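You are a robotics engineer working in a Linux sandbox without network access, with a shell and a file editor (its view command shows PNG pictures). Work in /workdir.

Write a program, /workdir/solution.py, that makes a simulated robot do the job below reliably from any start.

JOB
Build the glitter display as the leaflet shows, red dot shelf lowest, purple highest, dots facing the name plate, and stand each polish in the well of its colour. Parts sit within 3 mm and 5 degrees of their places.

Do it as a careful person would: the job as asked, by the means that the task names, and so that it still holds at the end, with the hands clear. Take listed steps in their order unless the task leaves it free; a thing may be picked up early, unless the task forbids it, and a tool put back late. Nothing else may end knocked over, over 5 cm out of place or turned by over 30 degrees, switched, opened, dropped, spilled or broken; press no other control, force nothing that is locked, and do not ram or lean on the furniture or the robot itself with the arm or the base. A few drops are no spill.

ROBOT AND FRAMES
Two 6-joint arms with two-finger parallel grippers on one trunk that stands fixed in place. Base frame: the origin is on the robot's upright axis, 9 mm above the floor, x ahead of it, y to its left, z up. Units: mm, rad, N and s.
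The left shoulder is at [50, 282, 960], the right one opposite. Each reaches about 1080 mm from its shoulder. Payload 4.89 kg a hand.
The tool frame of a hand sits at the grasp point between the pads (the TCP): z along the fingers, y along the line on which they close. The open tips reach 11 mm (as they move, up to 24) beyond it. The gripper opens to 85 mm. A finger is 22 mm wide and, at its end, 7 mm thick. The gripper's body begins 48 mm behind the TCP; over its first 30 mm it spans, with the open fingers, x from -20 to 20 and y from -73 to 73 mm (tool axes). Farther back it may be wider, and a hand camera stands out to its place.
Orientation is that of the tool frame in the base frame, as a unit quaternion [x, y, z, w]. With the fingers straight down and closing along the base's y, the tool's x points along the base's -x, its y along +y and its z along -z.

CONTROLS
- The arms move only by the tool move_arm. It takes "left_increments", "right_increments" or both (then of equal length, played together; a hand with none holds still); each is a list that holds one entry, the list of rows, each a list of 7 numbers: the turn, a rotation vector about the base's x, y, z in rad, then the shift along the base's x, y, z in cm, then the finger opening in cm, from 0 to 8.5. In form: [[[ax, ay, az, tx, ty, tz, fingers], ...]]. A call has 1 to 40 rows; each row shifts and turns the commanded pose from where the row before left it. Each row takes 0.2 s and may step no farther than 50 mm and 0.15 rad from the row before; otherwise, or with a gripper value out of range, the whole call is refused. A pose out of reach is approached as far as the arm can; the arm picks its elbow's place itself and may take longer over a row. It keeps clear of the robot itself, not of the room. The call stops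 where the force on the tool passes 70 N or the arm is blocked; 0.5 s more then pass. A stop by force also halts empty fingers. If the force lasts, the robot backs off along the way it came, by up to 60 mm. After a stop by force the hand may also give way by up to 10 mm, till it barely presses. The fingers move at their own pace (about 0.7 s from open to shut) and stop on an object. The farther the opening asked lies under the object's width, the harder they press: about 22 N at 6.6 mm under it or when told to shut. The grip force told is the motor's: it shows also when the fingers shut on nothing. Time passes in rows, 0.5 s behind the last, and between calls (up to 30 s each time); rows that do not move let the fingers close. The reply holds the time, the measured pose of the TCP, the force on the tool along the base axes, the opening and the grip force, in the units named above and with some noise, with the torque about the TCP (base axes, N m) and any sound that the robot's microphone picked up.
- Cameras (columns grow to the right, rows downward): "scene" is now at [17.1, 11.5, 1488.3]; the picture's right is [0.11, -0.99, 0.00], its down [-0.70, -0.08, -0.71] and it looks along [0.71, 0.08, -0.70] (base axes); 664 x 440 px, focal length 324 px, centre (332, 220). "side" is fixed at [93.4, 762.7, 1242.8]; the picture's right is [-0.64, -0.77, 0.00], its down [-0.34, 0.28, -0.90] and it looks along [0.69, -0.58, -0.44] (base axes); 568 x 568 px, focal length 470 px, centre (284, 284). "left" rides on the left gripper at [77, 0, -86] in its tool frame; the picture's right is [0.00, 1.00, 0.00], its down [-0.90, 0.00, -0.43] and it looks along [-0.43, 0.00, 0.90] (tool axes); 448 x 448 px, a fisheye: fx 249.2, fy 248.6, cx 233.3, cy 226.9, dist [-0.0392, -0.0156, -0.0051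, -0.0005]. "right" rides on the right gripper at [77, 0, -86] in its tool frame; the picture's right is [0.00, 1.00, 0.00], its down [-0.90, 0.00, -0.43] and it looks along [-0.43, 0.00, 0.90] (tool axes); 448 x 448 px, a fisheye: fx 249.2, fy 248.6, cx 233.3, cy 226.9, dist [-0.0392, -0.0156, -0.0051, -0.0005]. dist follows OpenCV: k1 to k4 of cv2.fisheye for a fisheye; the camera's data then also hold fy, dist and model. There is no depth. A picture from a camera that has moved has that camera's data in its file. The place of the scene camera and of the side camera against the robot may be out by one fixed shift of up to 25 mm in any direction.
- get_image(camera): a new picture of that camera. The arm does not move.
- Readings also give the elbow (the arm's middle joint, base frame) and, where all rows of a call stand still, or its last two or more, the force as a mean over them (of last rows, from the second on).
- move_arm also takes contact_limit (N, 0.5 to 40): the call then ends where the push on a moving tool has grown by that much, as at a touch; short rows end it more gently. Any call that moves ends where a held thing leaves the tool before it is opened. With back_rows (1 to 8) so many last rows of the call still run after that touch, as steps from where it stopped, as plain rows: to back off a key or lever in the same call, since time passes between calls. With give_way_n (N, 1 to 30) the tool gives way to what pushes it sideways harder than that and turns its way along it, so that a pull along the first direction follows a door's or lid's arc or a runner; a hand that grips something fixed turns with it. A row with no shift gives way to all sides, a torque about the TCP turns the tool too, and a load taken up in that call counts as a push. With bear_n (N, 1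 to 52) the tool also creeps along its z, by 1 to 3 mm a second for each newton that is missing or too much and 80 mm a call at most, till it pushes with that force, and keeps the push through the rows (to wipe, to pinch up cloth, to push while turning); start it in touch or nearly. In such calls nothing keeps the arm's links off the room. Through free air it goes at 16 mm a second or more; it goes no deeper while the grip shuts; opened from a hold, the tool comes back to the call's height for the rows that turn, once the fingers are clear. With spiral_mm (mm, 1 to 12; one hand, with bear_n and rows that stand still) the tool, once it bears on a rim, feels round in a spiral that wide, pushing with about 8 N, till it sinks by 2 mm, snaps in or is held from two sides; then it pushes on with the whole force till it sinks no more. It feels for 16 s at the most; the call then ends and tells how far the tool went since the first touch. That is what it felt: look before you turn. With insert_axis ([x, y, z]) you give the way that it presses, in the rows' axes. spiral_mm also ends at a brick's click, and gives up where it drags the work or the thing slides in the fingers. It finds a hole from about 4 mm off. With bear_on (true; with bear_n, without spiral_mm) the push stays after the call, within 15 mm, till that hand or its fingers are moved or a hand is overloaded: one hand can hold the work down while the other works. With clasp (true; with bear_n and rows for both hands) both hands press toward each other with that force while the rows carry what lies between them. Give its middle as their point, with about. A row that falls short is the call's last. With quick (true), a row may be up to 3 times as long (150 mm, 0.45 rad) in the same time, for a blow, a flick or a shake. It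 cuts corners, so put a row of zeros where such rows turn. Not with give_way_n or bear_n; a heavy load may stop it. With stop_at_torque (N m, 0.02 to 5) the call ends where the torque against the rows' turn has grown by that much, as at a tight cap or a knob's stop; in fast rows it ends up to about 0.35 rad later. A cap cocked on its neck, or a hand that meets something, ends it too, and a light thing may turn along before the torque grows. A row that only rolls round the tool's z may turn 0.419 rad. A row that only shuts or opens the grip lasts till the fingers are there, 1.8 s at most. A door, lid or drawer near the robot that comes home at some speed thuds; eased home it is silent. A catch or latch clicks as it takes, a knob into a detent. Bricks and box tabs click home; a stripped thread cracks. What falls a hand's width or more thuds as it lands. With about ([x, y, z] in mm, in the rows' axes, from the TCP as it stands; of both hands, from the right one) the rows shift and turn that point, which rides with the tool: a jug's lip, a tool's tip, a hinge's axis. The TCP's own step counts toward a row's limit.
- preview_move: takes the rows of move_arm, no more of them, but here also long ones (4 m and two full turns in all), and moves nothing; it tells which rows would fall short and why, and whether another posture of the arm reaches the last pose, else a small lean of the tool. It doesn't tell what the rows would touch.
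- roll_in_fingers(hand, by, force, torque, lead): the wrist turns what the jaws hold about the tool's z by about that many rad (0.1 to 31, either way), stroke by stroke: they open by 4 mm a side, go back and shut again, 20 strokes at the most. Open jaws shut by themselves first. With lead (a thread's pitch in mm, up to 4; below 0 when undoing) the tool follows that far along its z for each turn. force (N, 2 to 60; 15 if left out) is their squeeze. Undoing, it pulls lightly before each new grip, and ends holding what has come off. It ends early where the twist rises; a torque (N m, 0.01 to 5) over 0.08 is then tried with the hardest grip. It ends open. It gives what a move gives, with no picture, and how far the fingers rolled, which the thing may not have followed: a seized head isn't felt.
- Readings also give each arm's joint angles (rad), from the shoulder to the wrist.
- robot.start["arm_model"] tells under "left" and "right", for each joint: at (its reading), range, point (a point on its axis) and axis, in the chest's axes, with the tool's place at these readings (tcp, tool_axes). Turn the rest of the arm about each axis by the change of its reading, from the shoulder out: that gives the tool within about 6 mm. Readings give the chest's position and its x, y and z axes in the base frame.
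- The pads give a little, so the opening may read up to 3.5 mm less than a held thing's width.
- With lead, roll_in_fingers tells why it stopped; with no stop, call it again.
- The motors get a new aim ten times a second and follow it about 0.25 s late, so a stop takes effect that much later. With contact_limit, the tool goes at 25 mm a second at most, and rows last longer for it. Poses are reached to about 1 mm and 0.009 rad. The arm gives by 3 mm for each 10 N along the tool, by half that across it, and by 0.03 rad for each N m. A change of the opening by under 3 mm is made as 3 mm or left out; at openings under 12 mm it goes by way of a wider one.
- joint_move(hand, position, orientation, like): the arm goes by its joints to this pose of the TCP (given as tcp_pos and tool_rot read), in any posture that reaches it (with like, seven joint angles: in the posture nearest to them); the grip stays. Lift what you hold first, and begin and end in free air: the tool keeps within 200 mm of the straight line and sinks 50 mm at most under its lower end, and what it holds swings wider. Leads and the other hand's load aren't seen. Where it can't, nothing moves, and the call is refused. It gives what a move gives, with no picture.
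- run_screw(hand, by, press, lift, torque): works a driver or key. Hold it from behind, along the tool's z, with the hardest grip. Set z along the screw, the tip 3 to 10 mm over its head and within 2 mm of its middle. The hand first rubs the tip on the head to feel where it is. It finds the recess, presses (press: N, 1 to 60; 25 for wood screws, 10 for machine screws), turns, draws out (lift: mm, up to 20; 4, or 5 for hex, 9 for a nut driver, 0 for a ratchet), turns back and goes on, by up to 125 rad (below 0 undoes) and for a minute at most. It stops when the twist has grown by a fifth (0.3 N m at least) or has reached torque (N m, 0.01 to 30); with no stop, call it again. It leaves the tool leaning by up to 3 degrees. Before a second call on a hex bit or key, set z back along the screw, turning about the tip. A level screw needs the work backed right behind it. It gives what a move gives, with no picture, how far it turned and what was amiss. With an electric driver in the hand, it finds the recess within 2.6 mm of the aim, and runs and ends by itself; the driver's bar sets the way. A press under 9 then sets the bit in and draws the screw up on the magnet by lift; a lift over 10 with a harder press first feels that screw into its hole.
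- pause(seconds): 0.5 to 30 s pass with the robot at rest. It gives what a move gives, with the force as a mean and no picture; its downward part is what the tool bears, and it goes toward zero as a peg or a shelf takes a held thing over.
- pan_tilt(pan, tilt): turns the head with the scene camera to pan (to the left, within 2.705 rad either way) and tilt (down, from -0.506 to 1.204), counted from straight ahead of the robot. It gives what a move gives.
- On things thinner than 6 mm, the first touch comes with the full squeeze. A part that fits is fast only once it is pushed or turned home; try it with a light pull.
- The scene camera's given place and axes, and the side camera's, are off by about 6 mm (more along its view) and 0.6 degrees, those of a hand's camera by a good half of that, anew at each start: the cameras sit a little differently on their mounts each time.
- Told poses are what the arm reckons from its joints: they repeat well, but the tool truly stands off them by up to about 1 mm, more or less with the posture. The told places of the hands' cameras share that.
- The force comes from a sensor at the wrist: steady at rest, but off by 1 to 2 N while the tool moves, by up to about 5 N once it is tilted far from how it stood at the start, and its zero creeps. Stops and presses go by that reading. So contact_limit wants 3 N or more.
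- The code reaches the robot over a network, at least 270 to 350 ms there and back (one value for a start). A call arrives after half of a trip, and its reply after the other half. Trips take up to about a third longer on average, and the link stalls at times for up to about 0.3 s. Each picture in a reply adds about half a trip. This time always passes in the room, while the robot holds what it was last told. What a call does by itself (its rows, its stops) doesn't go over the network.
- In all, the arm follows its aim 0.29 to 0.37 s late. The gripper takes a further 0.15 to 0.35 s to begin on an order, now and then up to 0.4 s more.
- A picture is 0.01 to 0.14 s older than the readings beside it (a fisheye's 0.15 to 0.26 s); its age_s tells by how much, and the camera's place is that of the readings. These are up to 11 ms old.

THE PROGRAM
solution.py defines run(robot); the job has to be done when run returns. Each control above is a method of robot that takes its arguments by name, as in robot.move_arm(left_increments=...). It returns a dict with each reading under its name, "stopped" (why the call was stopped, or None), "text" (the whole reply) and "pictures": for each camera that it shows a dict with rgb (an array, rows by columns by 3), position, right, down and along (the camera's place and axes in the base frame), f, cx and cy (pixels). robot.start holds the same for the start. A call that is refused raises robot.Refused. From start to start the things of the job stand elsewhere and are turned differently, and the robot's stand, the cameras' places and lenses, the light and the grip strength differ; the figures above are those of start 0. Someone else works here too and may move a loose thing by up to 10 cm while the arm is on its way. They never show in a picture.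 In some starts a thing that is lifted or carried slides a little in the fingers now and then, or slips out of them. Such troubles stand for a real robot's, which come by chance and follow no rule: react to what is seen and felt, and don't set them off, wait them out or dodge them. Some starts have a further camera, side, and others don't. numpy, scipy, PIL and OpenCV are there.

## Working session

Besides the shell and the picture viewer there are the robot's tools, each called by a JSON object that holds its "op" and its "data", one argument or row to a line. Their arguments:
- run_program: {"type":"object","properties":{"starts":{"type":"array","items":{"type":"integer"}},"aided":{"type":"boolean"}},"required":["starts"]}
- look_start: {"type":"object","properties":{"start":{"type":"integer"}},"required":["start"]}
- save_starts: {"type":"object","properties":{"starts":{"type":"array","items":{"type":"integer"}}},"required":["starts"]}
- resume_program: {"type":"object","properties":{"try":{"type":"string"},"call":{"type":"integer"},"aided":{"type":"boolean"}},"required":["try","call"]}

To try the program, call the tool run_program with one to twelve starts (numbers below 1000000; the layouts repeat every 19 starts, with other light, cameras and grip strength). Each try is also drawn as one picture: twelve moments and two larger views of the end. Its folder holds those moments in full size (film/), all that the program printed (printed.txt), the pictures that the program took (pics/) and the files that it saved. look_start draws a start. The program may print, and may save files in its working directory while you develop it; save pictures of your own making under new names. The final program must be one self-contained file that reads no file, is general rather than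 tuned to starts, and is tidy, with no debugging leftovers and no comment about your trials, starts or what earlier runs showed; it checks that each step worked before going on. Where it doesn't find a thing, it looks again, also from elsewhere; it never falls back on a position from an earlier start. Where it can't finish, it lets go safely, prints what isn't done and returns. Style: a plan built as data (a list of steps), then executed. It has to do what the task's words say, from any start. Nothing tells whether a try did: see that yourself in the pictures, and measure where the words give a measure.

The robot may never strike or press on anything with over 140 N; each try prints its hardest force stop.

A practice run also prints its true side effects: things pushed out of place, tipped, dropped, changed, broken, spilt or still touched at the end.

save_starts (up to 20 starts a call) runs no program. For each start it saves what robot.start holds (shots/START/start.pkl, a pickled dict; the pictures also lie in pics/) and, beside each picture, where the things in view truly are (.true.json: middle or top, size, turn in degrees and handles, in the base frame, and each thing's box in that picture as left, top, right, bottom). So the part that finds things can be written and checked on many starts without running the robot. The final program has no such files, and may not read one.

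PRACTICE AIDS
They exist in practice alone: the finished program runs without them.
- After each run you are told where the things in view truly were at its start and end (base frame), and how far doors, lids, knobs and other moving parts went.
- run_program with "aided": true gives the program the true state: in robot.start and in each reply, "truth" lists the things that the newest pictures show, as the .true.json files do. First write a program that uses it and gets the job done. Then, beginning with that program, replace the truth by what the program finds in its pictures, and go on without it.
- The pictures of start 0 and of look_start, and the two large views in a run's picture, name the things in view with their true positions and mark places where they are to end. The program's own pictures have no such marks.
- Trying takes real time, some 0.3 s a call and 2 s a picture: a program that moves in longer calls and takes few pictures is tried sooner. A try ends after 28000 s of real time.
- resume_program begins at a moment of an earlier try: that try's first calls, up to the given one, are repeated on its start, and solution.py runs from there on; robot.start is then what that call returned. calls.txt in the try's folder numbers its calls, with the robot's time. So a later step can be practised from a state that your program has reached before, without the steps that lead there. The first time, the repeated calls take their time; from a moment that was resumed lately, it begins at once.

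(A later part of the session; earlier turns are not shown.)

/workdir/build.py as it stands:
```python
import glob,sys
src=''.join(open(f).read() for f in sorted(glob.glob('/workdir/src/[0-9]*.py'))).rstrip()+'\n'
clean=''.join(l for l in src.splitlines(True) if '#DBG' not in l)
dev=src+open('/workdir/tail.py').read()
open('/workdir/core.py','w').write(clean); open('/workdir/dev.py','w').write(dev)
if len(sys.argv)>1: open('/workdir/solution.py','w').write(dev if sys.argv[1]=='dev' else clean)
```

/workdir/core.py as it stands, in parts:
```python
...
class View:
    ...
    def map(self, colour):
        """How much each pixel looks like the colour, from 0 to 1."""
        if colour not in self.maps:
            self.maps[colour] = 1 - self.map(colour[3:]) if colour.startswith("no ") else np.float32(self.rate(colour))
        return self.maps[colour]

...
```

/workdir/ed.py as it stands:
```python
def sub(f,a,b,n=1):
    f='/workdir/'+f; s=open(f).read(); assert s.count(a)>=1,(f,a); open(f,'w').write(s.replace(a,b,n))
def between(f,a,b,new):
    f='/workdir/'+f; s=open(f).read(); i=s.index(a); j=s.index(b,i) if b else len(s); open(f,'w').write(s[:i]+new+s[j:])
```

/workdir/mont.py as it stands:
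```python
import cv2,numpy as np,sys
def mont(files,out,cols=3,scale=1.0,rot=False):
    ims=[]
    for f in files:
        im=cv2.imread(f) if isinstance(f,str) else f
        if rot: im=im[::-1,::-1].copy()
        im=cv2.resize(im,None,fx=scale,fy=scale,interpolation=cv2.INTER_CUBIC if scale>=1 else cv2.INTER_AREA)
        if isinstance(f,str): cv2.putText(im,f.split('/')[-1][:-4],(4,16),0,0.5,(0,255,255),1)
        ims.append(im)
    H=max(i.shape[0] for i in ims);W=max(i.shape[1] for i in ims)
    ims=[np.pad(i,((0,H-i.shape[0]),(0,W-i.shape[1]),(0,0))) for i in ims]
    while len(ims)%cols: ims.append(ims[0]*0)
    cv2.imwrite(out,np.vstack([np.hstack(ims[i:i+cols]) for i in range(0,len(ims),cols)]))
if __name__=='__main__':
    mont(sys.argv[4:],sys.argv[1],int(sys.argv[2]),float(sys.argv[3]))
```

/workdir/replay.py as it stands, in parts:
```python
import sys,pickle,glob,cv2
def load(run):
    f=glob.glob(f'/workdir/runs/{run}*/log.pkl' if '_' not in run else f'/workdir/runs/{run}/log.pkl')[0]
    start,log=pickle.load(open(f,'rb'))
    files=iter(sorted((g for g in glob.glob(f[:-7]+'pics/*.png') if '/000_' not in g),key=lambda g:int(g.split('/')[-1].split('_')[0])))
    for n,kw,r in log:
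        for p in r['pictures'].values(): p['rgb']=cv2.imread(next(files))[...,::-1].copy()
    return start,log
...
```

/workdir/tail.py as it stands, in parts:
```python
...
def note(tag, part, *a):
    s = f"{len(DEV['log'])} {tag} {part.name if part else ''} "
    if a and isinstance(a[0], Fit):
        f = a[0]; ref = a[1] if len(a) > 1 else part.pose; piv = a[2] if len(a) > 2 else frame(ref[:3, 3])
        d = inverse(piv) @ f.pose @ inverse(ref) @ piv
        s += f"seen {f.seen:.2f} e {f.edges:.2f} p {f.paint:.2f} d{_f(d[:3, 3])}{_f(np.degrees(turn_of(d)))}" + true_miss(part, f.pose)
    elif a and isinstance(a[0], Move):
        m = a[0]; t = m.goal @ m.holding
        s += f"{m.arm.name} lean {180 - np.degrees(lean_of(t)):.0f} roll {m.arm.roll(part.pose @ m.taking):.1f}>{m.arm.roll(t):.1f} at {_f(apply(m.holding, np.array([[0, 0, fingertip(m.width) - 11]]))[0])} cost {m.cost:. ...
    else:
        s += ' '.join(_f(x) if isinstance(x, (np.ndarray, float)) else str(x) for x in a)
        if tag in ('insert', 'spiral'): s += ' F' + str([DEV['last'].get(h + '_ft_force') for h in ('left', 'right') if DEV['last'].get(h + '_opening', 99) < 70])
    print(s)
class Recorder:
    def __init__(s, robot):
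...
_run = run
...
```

{"op": "run_program", "data": {
  "starts": [0,3,4,8,11,14],
  "aided": true
}}

```text
start 0: the program ran to its end; ended at 738 s after 279 calls; force stops 0; side effects: none; picture: runs/007_start0/film.png
truly, at the start (base frame, mm): display plinth middle [855.0, 115.0, 742.0], turned -90.0 degrees; stepped cheek middle [926.0, -88.0, 777.0], turned -97.0 degrees; stepped cheek middle [918.0, -143.0, 777.0], turned -86.0 degrees; name plate middle [673.0, 200.0, 746.0], turned 124.0 degrees; ruby red glitter nail polish middle [1018.0, -206.0, 758.0], turned 0.0 degrees; frost silver glitter nail polish middle [820.0, -200.0, 758.0], turned 138.0 degrees; deep navy glitter nail polish middle [816.0, -323.0, 758.0], turned -52.0 degrees; red dot shelf middle [921.0, 379.0, 739.0], turned -178.0 degrees; old gold glitter nail polish middle [753.0, -325.0, 758.0], turned -86.0 degrees; fern green glitter nail polish middle [773.0, -83.0, 758.0], turned 140.0 degrees; rose pink glitter nail polish middle [1041.0, 29.0, 758.0], turned -2.0 degrees; coal black glitter nail polish middle [648.0, -376.0, 758.0], turned -31.0 degrees; gold dot shelf middle [844.0, 298.0, 739.0], turned -1.0 degrees; grape purple glitter nail polish middle [1066.0, -288.0, 758.0], turned -56.0 degrees; blaze orange glitter nail polish middle [939.0, -270.0, 758.0], turned 73.0 degrees; lagoon teal glitter nail polish middle [665.0, -244.0, 758.0], turned -19.0 degrees
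truly, at the end (base frame, mm): display plinth middle [854.0, 115.0, 742.0], turned -90.0 degrees; stepped cheek middle [870.0, 229.0, 791.0], turned -90.0 degrees; stepped cheek middle [869.0, 1.0, 791.0], turned -90.0 degrees; name plate middle [673.0, 200.0, 746.0], turned 124.0 degrees; ruby red glitter nail polish middle [1018.0, -206.0, 758.0], turned 0.0 degrees; frost silver glitter nail polish middle [820.0, -200.0, 758.0], turned 138.0 degrees; deep navy glitter nail polish middle [816.0, -323.0, 758.0], turned -52.0 degrees; red dot shelf middle [819.0, 115.0, 775.0], turned -90.0 degrees; old gold glitter nail polish middle [753.0, -325.0, 758.0], turned -86.0 degrees; fern green glitter nail polish middle [773.0, -83.0, 758.0], turned 140.0 degrees; rose pink glitter nail polish middle [677.0, 400.0, 758.0], turned -137.0 degrees; coal black glitter nail polish middle [870.0, 33.0, 828.0], turned 5.0 degrees; gold dot shelf middle [870.0, 114.0, 803.0], turned -90.0 degrees; grape purple glitter nail polish middle [920.0, 168.0, 856.0], turned -41.0 degrees; blaze orange glitter nail polish middle [920.0, 113.0, 856.0], turned 102.0 degrees; lagoon teal glitter nail polish middle [920.0, 60.0, 856.0], turned 11.0 degrees
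3.0] cost 0.1 final True goal [868.1 34.1 802.8]
227 grip black polish 18.9
228 hand black polish seen 0.70 e 0.50 p 0.71 d[8.5 0.0 -8.0][-0.0 -4.9 -0.0] T[-7.8 0.1 6.8] tilt3
230 hand black polish seen 0.70 e 0.41 p 0.72 d[-0.2 0.0 0.5][-0.0 1.2 -0.0] T[-8.5 1.1 7.1] tilt2
230 cmp plinth seen 0.93 e 0.70 p 0.87 d[-0.5 0.2 -0.3][0.0 0.0 -0.0] T[-0.2 -0.3 0.9] y-0.4
231 insert black polish -0.4 False F[[-1.6, 1.6, 10.1]]
black polish: the left arm fell short
235 MOVE black polish left lean 12 roll -0.0>-0.0 at [0.0 0.0 63.0] cost 0.1 final True goal [867.6 34.3 802.8]
240 grip black polish 18.9
241 hand black polish seen 0.58 e 0.61 p 0.72 d[4.9 0.0 -4.8][-0.0 -2.8 -0.0] T[-5.7 -0.4 5.6] tilt2
243 hand black polish seen 0.70 e 0.67 p 0.82 d[3.1 0.0 -3.7][-0.0 -4.7 -0.0] T[-6.9 0.6 8.2] tilt2
243 cmp plinth seen 0.94 e 0.71 p 0.87 d[0.2 -0.1 -0.5][0.0 0.0 -0.0] T[-0.0 -0.3 0.7] y-0.4
244 insert black polish 3.9 True F[[-0.9, 0.4, 3.6]]
245 spiral black polish [-0.1 -3.3 2.8] F[[-0.5, 2.0, 8.2]]
247 hand black polish seen 0.70 e 0.72 p 0.62 d[3.1 -0.0 -3.5][0.0 -1.4 -0.0] T[-8.8 2.0 8.6] tilt3
247 cmp plinth seen 0.92 e 0.74 p 0.98 d[0.1 -0.6 -0.2][0.0 0.0 0.0] T[0.1 -0.9 1.1] y-0.3
248 insert black polish 8.5 True F[[0.0, 0.6, 0.2]]
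249 spiral black polish [-2.0 -1.7 1.8] F[[0.2, 1.7, 8.0]]
251 hand black polish seen 0.70 e 0.67 p 0.62 d[0.4 0.0 -0.9][0.0 -0.0 -0.0] T[-5.9 1.0 5.5] tilt2
251 cmp plinth seen 0.92 e 0.72 p 0.89 d[-0.1 -0.2 -0.7][0.0 0.0 -0.0] T[-0.0 -1.1 0.6] y-0.4
252 insert black polish 2.2 True F[[-0.4, -0.2, 3.1]]
253 spiral black polish [0.1 -3.1 2.2] F[[-1.3, 1.9, 8.9]]
black polish: it would not go into its seat
black polish: the black polish is not to be seen
Traceback (most recent call last):
  File "solution.py", line 1202, in bring
    self.find(step.part, self.scene.plinth)
    ~~~~~~~~~^^^^^^^^^^^^^^^^^^^^^^^^^^^^^^
  File "solution.py", line 1090, in find
    raise Trouble(f"the {part.name} is not to be seen")
<run_path>.Trouble: the black polish is not to be seen

During handling of the above exception, another exception occurred:

Traceback (most recent call last):
  File "solution.py", line 1283, in run
    try: _run(Recorder(robot))
         ~~~~^^^^^^^^^^^^^^^^^
  File "solution.py", line 1238, in run
    builder.bring(step)
    ~~~~~~~~~~~~~^^^^^^
  File "solution.py", line 1210, in bring
    if 'not to be seen' in str(trouble): raise SystemError  #DBG
                                         ^^^^^^^^^^^^^^^^^
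SystemError

start 3: the program ran to its end; ended at 884 s after 364 calls; force stops 0; side effects: none; picture: runs/007_start3/film.png
truly, at the start (base frame, mm): display plinth middle [900.0, 114.0, 754.0], turned -95.0 degrees; stepped cheek middle [885.0, -74.0, 788.0], turned -96.0 degrees; stepped cheek middle [887.0, -111.0, 788.0], turned -94.0 degrees; name plate middle [1031.0, -42.0, 758.0], turned 90.0 degrees; ruby red glitter nail polish middle [694.0, -350.0, 770.0], turned -51.0 degrees; frost silver glitter nail polish middle [750.0, -255.0, 770.0], turned 105.0 degrees; deep navy glitter nail polish middle [861.0, -343.0, 770.0], turned -29.0 degrees; red dot shelf middle [928.0, 407.0, 751.0], turned 1.0 degrees; old gold glitter nail polish middle [815.0, -200.0, 770.0], turned -60.0 degrees; fern green glitter nail polish middle [752.0, -120.0, 770.0], turned 75.0 degrees; rose pink glitter nail polish middle [898.0, -164.0, 770.0], turned -174.0 degrees; coal black glitter nail polish middle [686.0, -287.0, 770.0], turned 88.0 degrees; gold dot shelf middle [924.0, 323.0, 751.0], turned -2.0 degrees; grape purple glitter nail polish middle [674.0, -55.0, 770.0], turned 73.0 degrees; blaze orange glitter nail polish middle [916.0, -235.0, 770.0], turned -178.0 degrees; lagoon teal glitter nail polish middle [1017.0, -168.0, 770.0], turned 113.0 degrees
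truly, at the end (base frame, mm): display plinth middle [860.0, 115.0, 754.0], turned -95.0 degrees; stepped cheek middle [885.0, 227.0, 802.0], turned -95.0 degrees; stepped cheek middle [865.0, 0.0, 802.0], turned -95.0 degrees; name plate middle [1074.0, -52.0, 749.0], turned 77.0 degrees; ruby red glitter nail polish middle [694.0, -350.0, 770.0], turned -51.0 degrees; frost silver glitter nail polish middle [750.0, -255.0, 770.0], turned 105.0 degrees; deep navy glitter nail polish middle [861.0, -343.0, 770.0], turned -29.0 degrees; red dot shelf middle [825.0, 118.0, 787.0], turned -95.0 degrees; old gold glitter nail polish middle [815.0, -200.0, 770.0], turned -60.0 degrees; fern green glitter nail polish middle [752.0, -120.0, 770.0], turned 75.0 degrees; rose pink glitter nail polish middle [874.0, 87.0, 840.0], turned -163.0 degrees; coal black glitter nail polish middle [870.0, 32.0, 840.0], turned 112.0 degrees; gold dot shelf middle [876.0, 113.0, 815.0], turned -95.0 degrees; grape purple glitter nail polish middle [931.0, 163.0, 868.0], turned 98.0 degrees; blaze orange glitter nail polish middle [924.0, 108.0, 868.0], turned -153.0 degrees; lagoon teal glitter nail polish middle [922.0, 55.0, 868.0], turned -110.0 degrees
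.0 0.0 0.0] T[-0.6 -0.7 1.2] y-0.2
256 insert black polish 0.8 False F[[-2.4, -0.9, 7.6]]
black polish: the right arm fell short
266 refound name plate False
266 MOVE black polish left lean 12 roll 0.1>0.1 at [0.0 0.0 63.0] cost 0.1 final True goal [866.4 33.0 815.4]
272 grip black polish 18.7
273 hand black polish seen 0.48 e 0.62 p 0.72 d[2.1 0.0 0.8][-0.0 2.4 0.0] T[-2.9 0.9 1.1]
275 hand black polish seen 0.73 e 0.61 p 0.72 d[-0.9 0.0 1.2][-0.0 3.5 -0.0] T[-4.4 1.1 0.2]
275 cmp plinth seen 0.93 e 0.76 p 0.87 d[0.1 -0.0 -1.7][0.0 0.0 -0.2] T[-0.5 -0.8 0.3] y-0.4
276 insert black polish -0.3 True F[[0.6, 0.4, 0.4]]
280 cmp plinth seen 0.97 e 0.78 p 0.99 d[-0.0 0.0 -1.4][0.0 0.0 -0.0] T[-0.5 -0.8 0.6] y-0.4
280 seated black polish seen 0.77 e 0.67 p 0.74 d[-2.9 3.0 -0.9][2.2 0.7 0.1] T[-4.4 2.9 0.5] tilt3
287 refound name plate False
287 MOVE pink polish right lean 24 roll -0.1>-0.0 at [-0.0 -0.0 63.0] cost 0.5 final True goal [871.2 86.2 815.5]
289 cmp pink polish seen 1.00 e 0.94 p 0.96 d[-0.1 -1.1 0.1][-0.0 -0.0 0.0] T[-1.6 0.3 2.0]
289 cmp gold polish seen 1.00 e 0.33 p 0.70 d[1.3 -0.8 -1.3][-0.0 -0.0 -0.0] T[0.6 0.7 0.6]
292 grip pink polish 18.7
293 hand pink polish seen 0.71 e 0.81 p 1.00 d[0.7 -0.0 -1.2][0.0 -0.7 -0.0] T[-2.3 0.9 2.6]
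295 hand pink polish seen 0.67 e 0.78 p 0.97 d[4.5 0.0 -7.9][-0.0 -4.1 0.0] T[-6.6 -1.4 7.7] tilt1
295 cmp plinth seen 0.83 e 0.76 p 1.00 d[-0.5 0.2 -0.6][0.0 0.0 0.2] T[-0.9 -0.6 1.3] y-0.2
296 insert pink polish 6.3 True F[[-0.8, 0.0, 0.7]]
297 spiral pink polish [-0.7 -3.6 6.3] F[[-1.8, 1.2, 7.4]]
pink polish: the right arm fell short
309 refound pink polish False
316 refound name plate False
pink polish: the pink polish is not to be seen
Traceback (most recent call last):
  File "solution.py", line 1202, in bring
    self.find(step.part, self.scene.plinth)
    ~~~~~~~~~^^^^^^^^^^^^^^^^^^^^^^^^^^^^^^
  File "solution.py", line 1090, in find
    raise Trouble(f"the {part.name} is not to be seen")
<run_path>.Trouble: the pink polish is not to be seen

During handling of the above exception, another exception occurred:

Traceback (most recent call last):
  File "solution.py", line 1283, in run
    try: _run(Recorder(robot))
         ~~~~^^^^^^^^^^^^^^^^^
  File "solution.py", line 1238, in run
    builder.bring(step)
    ~~~~~~~~~~~~~^^^^^^
  File "solution.py", line 1210, in bring
    if 'not to be seen' in str(trouble): raise SystemError  #DBG
                                         ^^^^^^^^^^^^^^^^^
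SystemError

start 4: the program ran to its end; ended at 379 s after 134 calls; force stops 0; side effects: none; picture: runs/007_start4/film.png
truly, at the start (base frame, mm): display plinth middle [881.0, 50.0, 744.0], turned 171.0 degrees; stepped cheek middle [900.0, -123.0, 779.0], turned -117.0 degrees; stepped cheek middle [913.0, -194.0, 779.0], turned -100.0 degrees; name plate middle [701.0, 75.0, 748.0], turned -95.0 degrees; ruby red glitter nail polish middle [676.0, -110.0, 760.0], turned -27.0 degrees; frost silver glitter nail polish middle [788.0, -257.0, 760.0], turned -60.0 degrees; deep navy glitter nail polish middle [679.0, -356.0, 760.0], turned -61.0 degrees; red dot shelf middle [874.0, 322.0, 741.0], turned -6.0 degrees; old gold glitter nail polish middle [922.0, -453.0, 760.0], turned 34.0 degrees; fern green glitter nail polish middle [733.0, -122.0, 760.0], turned 174.0 degrees; rose pink glitter nail polish middle [646.0, -235.0, 760.0], turned -160.0 degrees; coal black glitter nail polish middle [725.0, -201.0, 760.0], turned 2.0 degrees; gold dot shelf middle [941.0, 221.0, 741.0], turned 4.0 degrees; grape purple glitter nail polish middle [854.0, -305.0, 760.0], turned -47.0 degrees; blaze orange glitter nail polish middle [917.0, -326.0, 760.0], turned -47.0 degrees; lagoon teal glitter nail polish middle [1036.0, -400.0, 760.0], turned -104.0 degrees
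truly, at the end (base frame, mm): display plinth middle [881.0, 50.0, 744.0], turned 171.0 degrees; stepped cheek middle [991.0, 18.0, 793.0], turned 171.0 degrees; stepped cheek middle [766.0, 53.0, 793.0], turned 171.0 degrees; name plate middle [701.0, 75.0, 748.0], turned -95.0 degrees; ruby red glitter nail polish middle [676.0, -110.0, 760.0], turned -27.0 degrees; frost silver glitter nail polish middle [788.0, -257.0, 760.0], turned -60.0 degrees; deep navy glitter nail polish middle [679.0, -356.0, 760.0], turned -61.0 degrees; red dot shelf middle [874.0, 322.0, 741.0], turned -6.0 degrees; old gold glitter nail polish middle [922.0, -453.0, 760.0], turned 34.0 degrees; fern green glitter nail polish middle [733.0, -122.0, 760.0], turned 174.0 degrees; rose pink glitter nail polish middle [646.0, -235.0, 760.0], turned -160.0 degrees; coal black glitter nail polish middle [725.0, -201.0, 760.0], turned 2.0 degrees; gold dot shelf middle [941.0, 221.0, 741.0], turned 4.0 degrees; grape purple glitter nail polish middle [854.0, -305.0, 760.0], turned -47.0 degrees; blaze orange glitter nail polish middle [917.0, -326.0, 760.0], turned -47.0 degrees; lagoon teal glitter nail polish middle [1036.0, -400.0, 760.0], turned -104.0 degrees
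he tool; the commanded pose is now the measured one
60 refound right cheek True
60 MOVE right cheek right lean 0 roll -1.0>-1.0 at [0.0 38.0 64.0] cost 0.4 final True goal [766.9 53.0 748.3]
63 cmp right cheek seen 0.90 e 0.42 p 0.34 d[0.4 -0.0 -0.1][-0.0 0.0 -0.4] T[-0.4 -0.6 -13.2] y0.3
right cheek: it is not where it was
70 refound right cheek True
70 MOVE right cheek right lean 0 roll -1.0>-1.0 at [0.0 38.0 64.0] cost 0.4 final True goal [766.9 53.0 748.3]
73 cmp right cheek seen 0.90 e 0.41 p 0.30 d[0.4 0.3 -0.2][-0.0 -0.0 -0.3] T[-0.3 -0.1 -13.3] y0.4
right cheek: it is not where it was
80 refound right cheek True
80 MOVE right cheek right lean 0 roll -1.0>-1.0 at [0.0 38.0 64.0] cost 0.4 final True goal [766.9 53.0 748.3]
83 cmp right cheek seen 0.90 e 0.41 p 0.36 d[0.8 0.9 -0.3][-0.0 0.0 -0.1] T[-0.0 0.5 -13.3] y0.6
right cheek: it is not where it was
90 refound right cheek True
90 MOVE right cheek right lean 0 roll -1.0>-1.0 at [0.0 38.0 64.0] cost 0.4 final True goal [766.9 53.0 748.3]
93 cmp right cheek seen 0.90 e 0.43 p 0.35 d[0.6 0.7 -0.3][-0.0 -0.0 -0.2] T[-0.1 0.2 -13.4] y0.4
right cheek: it is not where it was
100 refound right cheek True
100 MOVE right cheek right lean 0 roll -1.0>-1.0 at [0.0 38.0 64.0] cost 0.4 final True goal [766.9 53.0 748.3]
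103 cmp right cheek seen 0.90 e 0.46 p 0.26 d[0.4 -0.1 -0.2][-0.0 0.0 -0.4] T[-0.3 -0.5 -13.2] y0.2
right cheek: it is not where it was
110 refound right cheek True
110 MOVE right cheek right lean 0 roll -1.0>-1.0 at [0.0 38.0 64.0] cost 0.4 final True goal [766.9 53.0 748.3]
113 cmp right cheek seen 0.90 e 0.48 p 0.35 d[0.7 0.9 -0.3][-0.0 -0.0 -0.2] T[-0.1 0.6 -13.4] y0.5
right cheek: it is not where it was
120 refound right cheek True
120 MOVE right cheek right lean 0 roll -1.0>-1.0 at [0.0 38.0 64.0] cost 0.4 final True goal [766.9 53.0 748.3]
123 cmp right cheek seen 0.90 e 0.48 p 0.37 d[0.5 0.8 -0.2][-0.0 -0.0 0.1] T[-0.3 0.4 -13.2] y0.6
right cheek: it is not where it was
130 refound right cheek True
130 MOVE right cheek right lean 0 roll -1.0>-1.0 at [0.0 38.0 64.0] cost 0.4 final True goal [766.9 53.0 748.3]
133 cmp right cheek seen 0.90 e 0.46 p 0.29 d[0.4 0.1 0.0][-0.0 0.0 -0.2] T[-0.3 -0.2 -13.0] y0.3
right cheek: it is not where it was
Not done: ['right cheek', 'red dot shelf', 'gold dot shelf', 'purple dot shelf', 'teal polish', 'orange polish', 'purple polish', 'black polish', 'pink polish', 'green polish', 'gold polish', 'navy polish', 'silver polish', 'red polish', 'name plate']

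start 8: the program ran to its end; ended at 553 s after 201 calls; force stops 0; side effects: none; picture: runs/007_start8/film.png
truly, at the start (base frame, mm): display plinth middle [903.0, 158.0, 760.0], turned -84.0 degrees; stepped cheek middle [900.0, -26.0, 794.0], turned -88.0 degrees; stepped cheek middle [879.0, -73.0, 794.0], turned -84.0 degrees; name plate middle [721.0, 258.0, 764.0], turned 71.0 degrees; ruby red glitter nail polish middle [687.0, -237.0, 775.0], turned 147.0 degrees; frost silver glitter nail polish middle [719.0, -173.0, 775.0], turned -49.0 degrees; deep navy glitter nail polish middle [1045.0, -297.0, 775.0], turned -108.0 degrees; red dot shelf middle [876.0, 440.0, 757.0], turned -1.0 degrees; old gold glitter nail polish middle [1067.0, -83.0, 775.0], turned -11.0 degrees; fern green glitter nail polish middle [717.0, 107.0, 775.0], turned -159.0 degrees; rose pink glitter nail polish middle [784.0, -172.0, 775.0], turned 6.0 degrees; coal black glitter nail polish middle [801.0, -241.0, 775.0], turned -143.0 degrees; gold dot shelf middle [888.0, 368.0, 757.0], turned -2.0 degrees; grape purple glitter nail polish middle [867.0, -201.0, 775.0], turned -11.0 degrees; blaze orange glitter nail polish middle [710.0, -23.0, 775.0], turned -18.0 degrees; lagoon teal glitter nail polish middle [931.0, -237.0, 775.0], turned -165.0 degrees
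truly, at the end (base frame, mm): display plinth middle [902.0, 158.0, 760.0], turned -81.0 degrees; stepped cheek middle [900.0, 274.0, 808.0], turned -81.0 degrees; stepped cheek middle [935.0, 49.0, 808.0], turned -81.0 degrees; name plate middle [721.0, 258.0, 764.0], turned 71.0 degrees; ruby red glitter nail polish middle [687.0, -237.0, 775.0], turned 147.0 degrees; frost silver glitter nail polish middle [719.0, -173.0, 775.0], turned -49.0 degrees; deep navy glitter nail polish middle [1045.0, -297.0, 775.0], turned -108.0 degrees; red dot shelf middle [868.0, 154.0, 793.0], turned -81.0 degrees; old gold glitter nail polish middle [1067.0, -83.0, 775.0], turned -11.0 degrees; fern green glitter nail polish middle [717.0, 107.0, 775.0], turned -159.0 degrees; rose pink glitter nail polish middle [784.0, -172.0, 775.0], turned 6.0 degrees; coal black glitter nail polish middle [801.0, -241.0, 775.0], turned -143.0 degrees; gold dot shelf middle [917.0, 161.0, 821.0], turned -81.0 degrees; grape purple glitter nail polish middle [867.0, -201.0, 775.0], turned -11.0 degrees; blaze orange glitter nail polish middle [710.0, -23.0, 775.0], turned -18.0 degrees; lagoon teal glitter nail polish middle [975.0, 118.0, 873.0], turned 145.0 degrees
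oll -2.2>-1.7 at [-15.0 0.0 17.5] cost 5.2 final True goal [964.9 169.2 840.9]
116 cmp purple dot shelf seen 0.90 e 0.94 p 1.00 d[0.9 0.4 -0.5][0.0 0.0 0.1]
119 grip purple dot shelf 47.9
120 hand purple dot shelf seen 0.79 e 0.86 p 0.80 d[-0.3 -0.0 0.7][0.0 -0.1 -0.0]
122 hand purple dot shelf seen 0.79 e 0.75 p 0.92 d[-0.0 -0.0 0.0][0.0 -0.0 -0.0]
122 cmp plinth seen 0.36 e 0.89 p 0.94 d[0.7 -0.9 -0.5][0.0 0.0 -0.1] T[0.1 0.3 -0.7] y-0.1
123 insert purple dot shelf -0.0 False F[[-1.0, -0.3, 10.1]]
127 cmp plinth seen 0.80 e 0.84 p 0.92 d[0.4 0.3 0.0][0.0 0.0 -0.1] T[0.6 0.6 -0.1] y-0.2
127 seated purple dot shelf seen 0.87 e 0.85 p 0.92 d[0.1 -0.9 0.0][0.6 0.4 0.1]
127 MOVE teal polish right lean 54 roll 1.3>2.9 at [0.0 0.0 63.4] cost 3.3 final True goal [974.4 115.6 847.4]
130 cmp teal polish seen 1.00 e 0.52 p 0.78 d[1.2 0.1 -0.6][0.0 0.0 0.0] T[-0.2 -0.1 0.2]
133 grip teal polish 18.6
134 hand teal polish seen 0.27 e 0.76 p 0.71 d[9.3 0.0 -14.1][0.0 7.0 0.0] T[-0.1 -1.5 17.3]
136 hand teal polish seen 0.28 e 0.94 p 0.71 d[2.6 -0.0 -3.1][0.0 1.1 -0.0] T[-1.2 -1.7 21.2]
136 cmp plinth seen 0.40 e 0.77 p 0.91 d[-0.3 0.9 -0.3][0.0 0.0 -0.1] T[0.3 1.5 -0.5] y-0.3
137 insert teal polish 3.4 True F[[1.3, -0.4, 0.2]]
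138 spiral teal polish [1.2 0.1 3.5] F[[2.5, -2.6, 6.3]]
140 hand teal polish seen 0.26 e 0.88 p 0.71 d[3.0 -0.0 -3.5][-0.0 1.4 0.0] T[-1.0 -0.7 21.4] tilt1
140 cmp plinth seen 0.41 e 0.76 p 0.94 d[1.1 -0.0 -0.3][-0.0 -0.0 0.1] T[1.4 1.4 -0.4] y-0.2
141 insert teal polish 3.9 True F[[2.3, -0.4, 1.1]]
142 spiral teal polish [-0.1 -0.1 4.2] F[[1.8, -3.4, 7.0]]
teal polish: the right arm fell short
154 refound teal polish False
teal polish: the teal polish is not to be seen
Traceback (most recent call last):
  File "solution.py", line 1202, in bring
    self.find(step.part, self.scene.plinth)
    ~~~~~~~~~^^^^^^^^^^^^^^^^^^^^^^^^^^^^^^
  File "solution.py", line 1090, in find
    raise Trouble(f"the {part.name} is not to be seen")
<run_path>.Trouble: the teal polish is not to be seen

During handling of the above exception, another exception occurred:

Traceback (most recent call last):
  File "solution.py", line 1283, in run
    try: _run(Recorder(robot))
         ~~~~^^^^^^^^^^^^^^^^^
  File "solution.py", line 1238, in run
    builder.bring(step)
    ~~~~~~~~~~~~~^^^^^^
  File "solution.py", line 1210, in bring
    if 'not to be seen' in str(trouble): raise SystemError  #DBG
                                         ^^^^^^^^^^^^^^^^^
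SystemError

start 11: the program ran to its end; ended at 275 s after 109 calls; force stops 0; side effects: none; picture: runs/007_start11/film.png
truly, at the start (base frame, mm): display plinth middle [934.0, 143.0, 754.0], turned -14.0 degrees; stepped cheek middle [974.0, -58.0, 788.0], turned -111.0 degrees; stepped cheek middle [854.0, -106.0, 788.0], turned -96.0 degrees; name plate middle [705.0, 19.0, 758.0], turned 52.0 degrees; ruby red glitter nail polish middle [677.0, -165.0, 770.0], turned 58.0 degrees; frost silver glitter nail polish middle [795.0, -162.0, 770.0], turned -32.0 degrees; deep navy glitter nail polish middle [708.0, -237.0, 770.0], turned 122.0 degrees; red dot shelf middle [929.0, 367.0, 751.0], turned -8.0 degrees; old gold glitter nail polish middle [927.0, -197.0, 770.0], turned 58.0 degrees; fern green glitter nail polish middle [825.0, -34.0, 770.0], turned 127.0 degrees; rose pink glitter nail polish middle [855.0, -190.0, 770.0], turned -82.0 degrees; coal black glitter nail polish middle [796.0, -271.0, 770.0], turned -152.0 degrees; gold dot shelf middle [736.0, 218.0, 751.0], turned 80.0 degrees; grape purple glitter nail polish middle [788.0, -381.0, 770.0], turned 117.0 degrees; blaze orange glitter nail polish middle [950.0, -267.0, 770.0], turned -109.0 degrees; lagoon teal glitter nail polish middle [1058.0, -293.0, 770.0], turned 80.0 degrees
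truly, at the end (base frame, mm): display plinth middle [934.0, 143.0, 754.0], turned -14.0 degrees; stepped cheek middle [945.0, 50.0, 773.0], turned -180.0 degrees; stepped cheek middle [827.0, 184.0, 802.0], turned -13.0 degrees; name plate middle [705.0, 19.0, 758.0], turned 52.0 degrees; ruby red glitter nail polish middle [677.0, -165.0, 770.0], turned 58.0 degrees; frost silver glitter nail polish middle [795.0, -162.0, 770.0], turned -32.0 degrees; deep navy glitter nail polish middle [708.0, -237.0, 770.0], turned 122.0 degrees; red dot shelf middle [929.0, 367.0, 751.0], turned -8.0 degrees; old gold glitter nail polish middle [927.0, -197.0, 770.0], turned 58.0 degrees; fern green glitter nail polish middle [825.0, -34.0, 770.0], turned 127.0 degrees; rose pink glitter nail polish middle [855.0, -190.0, 770.0], turned -82.0 degrees; coal black glitter nail polish middle [796.0, -271.0, 770.0], turned -152.0 degrees; gold dot shelf middle [736.0, 218.0, 751.0], turned 80.0 degrees; grape purple glitter nail polish middle [788.0, -381.0, 770.0], turned 117.0 degrees; blaze orange glitter nail polish middle [950.0, -267.0, 770.0], turned -109.0 degrees; lagoon teal glitter nail polish middle [1058.0, -293.0, 770.0], turned 80.0 degrees
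22 MOVE left cheek right lean 42 roll -2.6>2.4 at [0.0 38.0 64.0] cost 3.0 final True goal [826.4 183.0 757.9]
24 cmp left cheek seen 0.75 e 1.00 p 0.94 d[0.4 0.5 -0.5][-0.0 0.0 -0.1] T[-0.3 -0.2 1.1] y0.3
27 grip left cheek 16.1
28 hand left cheek seen 0.50 e 0.87 p 0.88 d[-0.9 -0.0 1.3][-0.0 -0.2 -0.0] T[-0.4 0.4 0.1] y0.3
left cheek: the right arm stopped: stopped in row 36 (right hand): the held thing left the tool; the commanded pose is now the measured one
39 refound left cheek True
39 MOVE left cheek left lean 24 roll -0.4>-1.6 at [0.0 10.0 36.0] cost 1.6 final True goal [826.4 183.0 757.9]
41 cmp left cheek seen 1.00 e 0.97 p 0.93 d[0.6 0.0 -0.9][-0.0 -0.0 -0.1] T[-0.1 0.0 0.6] y0.5
44 grip left cheek 16.1
45 hand left cheek seen 0.66 e 0.85 p 1.00 d[0.1 0.0 1.8][0.0 -0.4 0.0] T[0.5 0.1 -0.1] y-0.1
47 hand left cheek seen 0.66 e 0.67 p 0.60 d[-0.1 0.0 -1.4][0.0 -0.5 0.0] T[0.1 0.0 0.4] y-0.2
47 cmp plinth seen 0.57 e 1.00 p 1.00 d[1.2 -0.2 -1.6][-0.0 0.0 -0.1] T[0.2 -0.4 -0.7] y0.4
48 insert left cheek 0.7 True F[[-1.0, 1.5, -0.3]]
52 cmp plinth seen 0.87 e 0.85 p 0.97 d[-0.6 -0.0 -0.9][-0.0 0.0 -0.0] T[-0.4 -0.5 0.0] y0.4
52 seated left cheek seen 0.92 e 0.84 p 0.78 d[-0.2 0.7 -1.0][0.6 0.1 0.2] T[0.1 -0.7 0.5] y-0.4
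52 MOVE right cheek right lean 0 roll 0.3>-0.7 at [0.0 10.0 36.0] cost 6.9 final False goal [720.0 -40.0 743.9]
55 cmp right cheek seen 1.00 e 0.00 p 0.00 d[-0.0 0.0 0.0][-0.0 0.0 0.0] T[-91.9 -155.7 16.5] y84.6 tilt90
right cheek: it is not where it was
61 refound right cheek False
right cheek: the right cheek is not to be seen
Traceback (most recent call last):
  File "solution.py", line 1202, in bring
    self.find(step.part, self.scene.plinth)
    ~~~~~~~~~^^^^^^^^^^^^^^^^^^^^^^^^^^^^^^
  File "solution.py", line 1090, in find
    raise Trouble(f"the {part.name} is not to be seen")
<run_path>.Trouble: the right cheek is not to be seen

During handling of the above exception, another exception occurred:

Traceback (most recent call last):
  File "solution.py", line 1283, in run
    try: _run(Recorder(robot))
         ~~~~^^^^^^^^^^^^^^^^^
  File "solution.py", line 1238, in run
    builder.bring(step)
    ~~~~~~~~~~~~~^^^^^^
  File "solution.py", line 1210, in bring
    if 'not to be seen' in str(trouble): raise SystemError  #DBG
                                         ^^^^^^^^^^^^^^^^^
SystemError

start 14: the program ran to its end; ended at 812 s after 358 calls; force stops 0; side effects: none; picture: runs/007_start14/film.png
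truly, at the start (base frame, mm): display plinth middle [800.0, 63.0, 754.0], turned -82.0 degrees; stepped cheek middle [851.0, -103.0, 788.0], turned -87.0 degrees; stepped cheek middle [896.0, -141.0, 788.0], turned -81.0 degrees; name plate middle [684.0, -164.0, 758.0], turned -3.0 degrees; ruby red glitter nail polish middle [1065.0, -293.0, 770.0], turned 76.0 degrees; frost silver glitter nail polish middle [994.0, -300.0, 770.0], turned 11.0 degrees; deep navy glitter nail polish middle [931.0, -228.0, 770.0], turned -114.0 degrees; red dot shelf middle [753.0, 352.0, 751.0], turned -4.0 degrees; old gold glitter nail polish middle [981.0, -81.0, 770.0], turned 101.0 degrees; fern green glitter nail polish middle [672.0, -369.0, 770.0], turned -111.0 degrees; rose pink glitter nail polish middle [1081.0, -170.0, 770.0], turned 5.0 degrees; coal black glitter nail polish middle [792.0, -251.0, 770.0], turned -146.0 degrees; gold dot shelf middle [808.0, 262.0, 751.0], turned 1.0 degrees; grape purple glitter nail polish middle [629.0, 65.0, 770.0], turned -106.0 degrees; blaze orange glitter nail polish middle [702.0, -258.0, 770.0], turned 81.0 degrees; lagoon teal glitter nail polish middle [837.0, -393.0, 770.0], turned -172.0 degrees
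truly, at the end (base frame, mm): display plinth middle [800.0, 61.0, 754.0], turned -82.0 degrees; stepped cheek middle [800.0, 176.0, 802.0], turned -82.0 degrees; stepped cheek middle [829.0, -50.0, 802.0], turned -83.0 degrees; name plate middle [684.0, -164.0, 758.0], turned -3.0 degrees; ruby red glitter nail polish middle [1065.0, -293.0, 770.0], turned 76.0 degrees; frost silver glitter nail polish middle [994.0, -300.0, 770.0], turned 11.0 degrees; deep navy glitter nail polish middle [931.0, -228.0, 770.0], turned -114.0 degrees; red dot shelf middle [765.0, 57.0, 787.0], turned -83.0 degrees; old gold glitter nail polish middle [981.0, -81.0, 770.0], turned 101.0 degrees; fern green glitter nail polish middle [672.0, -369.0, 770.0], turned -111.0 degrees; rose pink glitter nail polish middle [1081.0, -170.0, 770.0], turned 5.0 degrees; coal black glitter nail polish middle [792.0, -251.0, 770.0], turned -146.0 degrees; gold dot shelf middle [814.0, 64.0, 815.0], turned -83.0 degrees; grape purple glitter nail polish middle [629.0, 65.0, 770.0], turned -106.0 degrees; blaze orange glitter nail polish middle [702.0, -258.0, 770.0], turned 81.0 degrees; lagoon teal glitter nail polish middle [837.0, -393.0, 770.0], turned -172.0 degrees
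 dot shelf seen 0.77 e 0.71 p 0.52 d[0.1 -0.0 -0.4][-0.0 0.4 -0.0]
219 cmp plinth seen 0.92 e 0.40 p 0.68 d[0.1 0.0 -0.3][-0.0 -0.0 -0.1] T[0.6 1.5 0.3] y-0.2
purple dot shelf: the plinth is not where it was
229 refound plinth False
276 MOVE purple dot shelf left lean 6 roll 1.2>1.2 at [0.0 0.0 14.6] cost 2.4 final True goal [863.1 70.7 835.6]
279 cmp plinth seen 0.97 e 0.49 p 0.87 d[0.3 0.8 -0.8][-0.0 -0.0 0.1] T[-0.3 1.6 -0.2] y-0.0
purple dot shelf: the fingers met something on their way down
283 MOVE purple dot shelf left lean 6 roll 1.2>1.2 at [0.0 0.0 14.6] cost 2.4 final True goal [863.1 70.7 835.6]
285 cmp plinth seen 0.97 e 0.41 p 0.80 d[0.2 0.4 -1.1][-0.0 -0.0 -0.1] T[-0.3 1.2 -0.5] y-0.1
purple dot shelf: the fingers met something on their way down
289 MOVE purple dot shelf left lean 6 roll 1.2>1.2 at [0.0 0.0 14.6] cost 2.4 final True goal [863.1 70.7 835.6]
291 cmp plinth seen 0.97 e 0.36 p 0.80 d[0.4 0.6 -0.9][-0.0 -0.0 -0.1] T[-0.2 1.5 -0.3] y-0.2
purple dot shelf: it is not where it was
297 refound plinth False
344 MOVE purple dot shelf left lean 6 roll 1.2>1.2 at [0.0 0.0 14.6] cost 2.4 final True goal [863.8 70.6 835.6]
347 cmp plinth seen 0.97 e 0.39 p 0.82 d[0.1 0.7 -0.9][-0.0 -0.0 0.0] T[0.2 1.6 -0.3] y-0.2
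purple dot shelf: the fingers met something on their way down
351 MOVE purple dot shelf left lean 6 roll 1.2>1.2 at [0.0 0.0 14.6] cost 2.4 final True goal [863.8 70.6 835.6]
353 cmp plinth seen 0.97 e 0.38 p 0.84 d[0.2 0.6 -1.0][-0.0 -0.0 0.0] T[0.2 1.5 -0.4] y-0.2
356 grip purple dot shelf 10.5
purple dot shelf: the fingers did not get hold of it
of it")
<run_path>.Trouble: the fingers did not get hold of it

During handling of the above exception, another exception occurred:

Traceback (most recent call last):
  File "solution.py", line 1283, in run
    try: _run(Recorder(robot))
         ~~~~^^^^^^^^^^^^^^^^^
  File "solution.py", line 1238, in run
    builder.bring(step)
    ~~~~~~~~~~~~~^^^^^^
  File "solution.py", line 1211, in bring
    self.recover()
    ~~~~~~~~~~~~^^
  File "solution.py", line 1196, in recover
    self.let_go(arm)
    ~~~~~~~~~~~^^^^^
  File "solution.py", line 1120, in let_go
    arm.follow([arm.drawn_in(shifted(arm.aim, rise * Z)) for rise in (10, 25, HOVER)] + [clear])
    ~~~~~~~~~~^^^^^^^^^^^^^^^^^^^^^^^^^^^^^^^^^^^^^^^^^^^^^^^^^^^^^^^^^^^^^^^^^^^^^^^^^^^^^^^^^^
  File "solution.py", line 794, in follow
    raise Trouble(f"the {self.name} arm fell short")
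<run_path>.Trouble: the left arm fell short
```

```bash
cd /workdir && cat > events.py <<'E'
import sys,pickle,numpy as np
np.set_printoptions(suppress=True,precision=0)
def short(t): 
    w=t['name'].split(); return (w[1] if 'polish' in w else w[0]+'S' if 'shelf' in w else w[1])
def show(run,a,b):
    start,log=pickle.load(open(f'/workdir/runs/{run}/log.pkl','rb')); prev=start.get('truth') or []
    for i,(n,k,r) in enumerate(log,1):
        if n=='get_image':
            T=r.get('truth') or []; ch=[t for t in T if not any(p['name']==t['name'] and np.abs(np.subtract(p['centre'],t['centre'])).max()<2 and abs(p['tilt']-t['tilt'])<2 for p in prev)]
            prev=T+[p for p in prev if p['name'] not in [t['name'] for t in T]]
            if a<=i<=b and ch: print(i,'pic',[(short(t),*map(int,t['centre']),int(t['yaw']),t['tilt']) for t in ch])
        elif a<=i<=b and n=='move_arm':
            h='left' if 'left_increments' in k else 'right'; R=np.array(k[h+'_increments'][0])
            print(i,h[0],len(R),R[:,3:6].sum(0)*10,f"g{R[-1,6]*10:.0f} ->",np.array(r[h+'_tcp_pos']),r[h+'_opening'],(r['stopped'] or '')[11:60],{q:str(v)[:70] for q,v in r.items() if q not in start and 'allow' not in q} or '')
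if __name__=='__main__':
    for j in range(1,len(sys.argv),3): print('==',sys.argv[j]); show(sys.argv[j],int(sys.argv[j+1]),int(sys.argv[j+2]))
E
python3 - <<'E'
from ed import *
sub('tail.py',"    print(s)\n","    print(s)\n")
sub('tail.py',"    try: _run(Recorder(robot))","    import sys\n    if not hasattr(robot, 'REPLAY'): globals()['print'] = lambda *a: open('notes.txt', 'a').write(' '.join(map(str, a)) + '\\n')\n    try: _run(Recorder(robot))")
E
for s in 0 3 4 8 11 14; do echo "== $s"; grep -B1 -E "^[a-z ]+: " runs/007_start$s/printed.txt | awk '/^[0-9]/{n=$1} /^[a-z]/{print n, substr($0,1,90)}' | head -6; done; python3 events.py 007_start4 48 56 007_start11 27 35 007_start0 231 235
```

```text
== 0
71 left cheek: the left arm fell short
91 right cheek: it is not where it was
217 black polish: the right arm fell short
231 black polish: the left arm fell short
253 black polish: it would not go into its seat
253 black polish: the black polish is not to be seen
== 3
49 right cheek: it is not where it was
119 teal polish: the right arm fell short
256 black polish: the right arm fell short
297 pink polish: the right arm fell short
316 pink polish: the pink polish is not to be seen
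== 4
37 right cheek: it is not where it was
49 right cheek: the right arm stopped: stopped in row 25 (right hand): the held thing left th
63 right cheek: it is not where it was
73 right cheek: it is not where it was
83 right cheek: it is not where it was
93 right cheek: it is not where it was
== 8
33 left cheek: the left arm fell short
47 left cheek: the left arm fell short
67 right cheek: it is not where it was
142 teal polish: the right arm fell short
154 teal polish: the teal polish is not to be seen
== 11
28 left cheek: the right arm stopped: stopped in row 36 (right hand): the held thing left the
55 right cheek: it is not where it was
61 right cheek: the right cheek is not to be seen
== 14
57 left cheek: the right arm fell short
70 left cheek: the plinth is not where it was
88 left cheek: the plinth is not where it was
106 left cheek: the plinth is not where it was
124 left cheek: the plinth is not where it was
151 right cheek: it is not where it was
== 007_start4Traceback (most recent call last):
  File "/workdir/events.py", line 16, in <module>
    for j in range(1,len(sys.argv),3): print('==',sys.argv[j]); show(sys.argv[j],int(sys.argv[j+1]),int(sys.argv[j+2]))
                                                                ~~~~^^^^^^^^^^^^^^^^^^^^^^^^^^^^^^^^^^^^^^^^^^^^^^^^^^^
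  File "/workdir/events.py", line 6, in show
    start,log=pickle.load(open(f'/workdir/runs/{run}/log.pkl','rb')); prev=start.get('truth') or []
                          ~~~~^^^^^^^^^^^^^^^^^^^^^^^^^^^^^^^^^^^^^
FileNotFoundError: [Errno 2] No such file or directory: '/workdir/runs/007_start4/log.pkl'
```

```bash
cd /workdir && ls -la runs/007_start4 runs/007_start11 | grep -v '^d'; tail -8 solution.py; ls -la runs/005_start1/survey.pkl runs/003_start0/log.pkl
```

```text
runs/007_start11:
total 1500
-rw-r--r--  1 agent agent    2188 Jan  1  1970 calls.txt
-rw-r--r--  1 agent agent 1444116 Jan  1  1970 film.png
-rw-r--r--  1 agent agent    2367 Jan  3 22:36 printed.txt
-rw-r--r--  1 agent agent   64881 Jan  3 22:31 solution.py

runs/007_start4:
total 1452
-rw-r--r--  1 agent agent    2716 Jan  1  1970 calls.txt
-rw-r--r--  1 agent agent 1389053 Jan  1  1970 film.png
-rw-r--r--  1 agent agent    4139 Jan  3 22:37 printed.txt
-rw-r--r--  1 agent agent   64881 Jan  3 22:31 solution.py
            return r
        return call
_run = run
def run(robot):
    try: _run(Recorder(robot))
    except Exception: print(traceback.format_exc()[-900:])
    finally:
        if not hasattr(robot, 'REPLAY'): pickle.dump((dict(robot.start, pictures={k: dict(p, rgb=None) for k, p in robot.start['pictures'].items()}), DEV['log']), open('log.pkl', 'wb'))
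-rw-r--r-- 1 agent agent 28484016 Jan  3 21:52 runs/003_start0/log.pkl
-rw-r--r-- 1 agent agent  7231099 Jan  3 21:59 runs/005_start1/survey.pkl
```

```bash
cd /workdir && sed -i "s/not hasattr(robot, 'REPLAY')/type(robot).__name__ != 'Fake'/" tail.py && python3 build.py dev && cat > pick.py <<'E'
import sys,glob,cv2
from mont import mont
ims=[]
for a in sys.argv[3:]:
    run,ns=a.split(':'); d=f'/workdir/runs/{run}/'
    idx=[int(l.split()[0]) for l in open(d+'calls.txt') if 'get_image' in l]; fs=sorted((f for f in glob.glob(d+'pics/*.png') if '/000_' not in f),key=lambda g:int(g.split('/')[-1].split('_')[0]))
    idx=idx[len(idx)-len(fs):]
    for n in map(int,ns.split(',')):
        j=min(range(len(idx)),key=lambda j:abs(idx[j]-n)); im=((cv2.imread(fs[j])[::-1,::-1]/255.)**.7*255).astype('uint8').copy(); cv2.putText(im,f'{run[4:]}:{idx[j]}',(4,20),0,.7,(0,255,255),2); ims.append(im)
mont(ims,'/workdir/pics/a.png',int(sys.argv[1]),float(sys.argv[2]))
E
head -12 runs/007_start14/printed.txt | cut -c1-130; grep -n "plate" runs/007_start3/printed.txt | head -3 | cut -c1-130;  grep -h "cmp right cheek" runs/007_start{0,3,4,8,14}/printed.txt | grep "e 0\.[0-3]" | cut -c1-120; python3 pick.py 4 0.75 007_start11:24,28,35,55 007_start14:57,70,151 007_start3:49
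```

```text
48 MOVE left cheek right lean 18 roll 0.2>0.4 at [0.0 -12.0 36.0] cost 1.3 final True goal [797.6 176.7 757.6]
50 cmp left cheek seen 1.00 e 0.97 p 0.80 d[0.9 -0.0 -0.7][-0.0 -0.0 -0.1] T[-0.1 0.5 0.5] y0.3
53 grip left cheek 16.1
54 hand left cheek seen 0.47 e 0.93 p 1.00 d[-1.0 -0.0 1.1][0.0 -1.8 -0.0] T[0.9 0.8 0.5] y0.2
56 hand left cheek seen 0.58 e 0.83 p 0.74 d[0.4 -0.0 -0.6][-0.0 0.5 -0.0] T[-0.6 0.3 0.8] y-0.2
56 cmp plinth seen 0.71 e 1.00 p 1.00 d[1.2 0.7 -0.9][-0.0 0.0 0.1] T[0.3 0.5 -0.2] y0.0
57 insert left cheek -0.2 False F[[-0.2, 2.4, 9.0]]
left cheek: the right arm fell short
61 MOVE left cheek left lean 0 roll -0.3>-0.3 at [0.0 10.0 36.0] cost 0.1 final True goal [798.7 177.4 757.6]
67 grip left cheek 16.1
68 hand left cheek seen 0.51 e 0.81 p 0.94 d[-0.1 0.0 0.5][-0.0 -0.6 0.0] T[-0.2 -0.1 -0.4] y-0.0 tilt1
70 hand left cheek seen 0.51 e 0.73 p 0.99 d[-0.0 -0.0 0.1][-0.0 -0.2 0.0] T[-0.3 0.1 -0.1] y0.0 tilt1
67:134 cmp name plate seen 0.90 e 0.10 p 0.33 d[0.6 0.1 0.0][-0.0 0.0 8.1] T[-44.2 11.3 10.9] y21.5 tilt90
76:159 refound name plate False
86:226 refound name plate False
91 cmp right cheek seen 1.00 e 0.08 p 0.00 d[-8.9 -1.5 -0.0][-0.0 0.0 2.5] T[-1.8 53.3 0.8] y-8.4
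49 cmp right cheek seen 1.00 e 0.03 p 0.00 d[-5.3 3.8 -0.0][0.0 0.0 -0.4] T[-8.8 41.2 2.5] y-2.1
30 cmp right cheek seen 0.62 e 0.11 p 0.00 d[0.2 -3.4 0.0][-0.0 0.0 7.8] T[-13.5 67.2 1.0] y-9.2
35 cmp right cheek seen 0.62 e 0.10 p 0.00 d[2.6 -2.6 0.0][-0.0 0.0 4.8] T[-11.0 68.0 1.0] y-12.3
37 cmp right cheek seen 1.00 e 0.00 p 0.00 d[0.0 -0.0 0.0][0.0 -0.0 0.0] T[-13.6 70.6 0.9] y-17.0
67 cmp right cheek seen 1.00 e 0.04 p 0.00 d[-10.4 1.6 -0.0][0.0 -0.0 -0.5] T[9.0 48.2 0.4] y-4.3
151 cmp right cheek seen 1.00 e 0.11 p 0.00 d[7.4 -9.1 0.0][0.0 0.0 12.7] T[-38.7 29.5 1.2] y7.0
```

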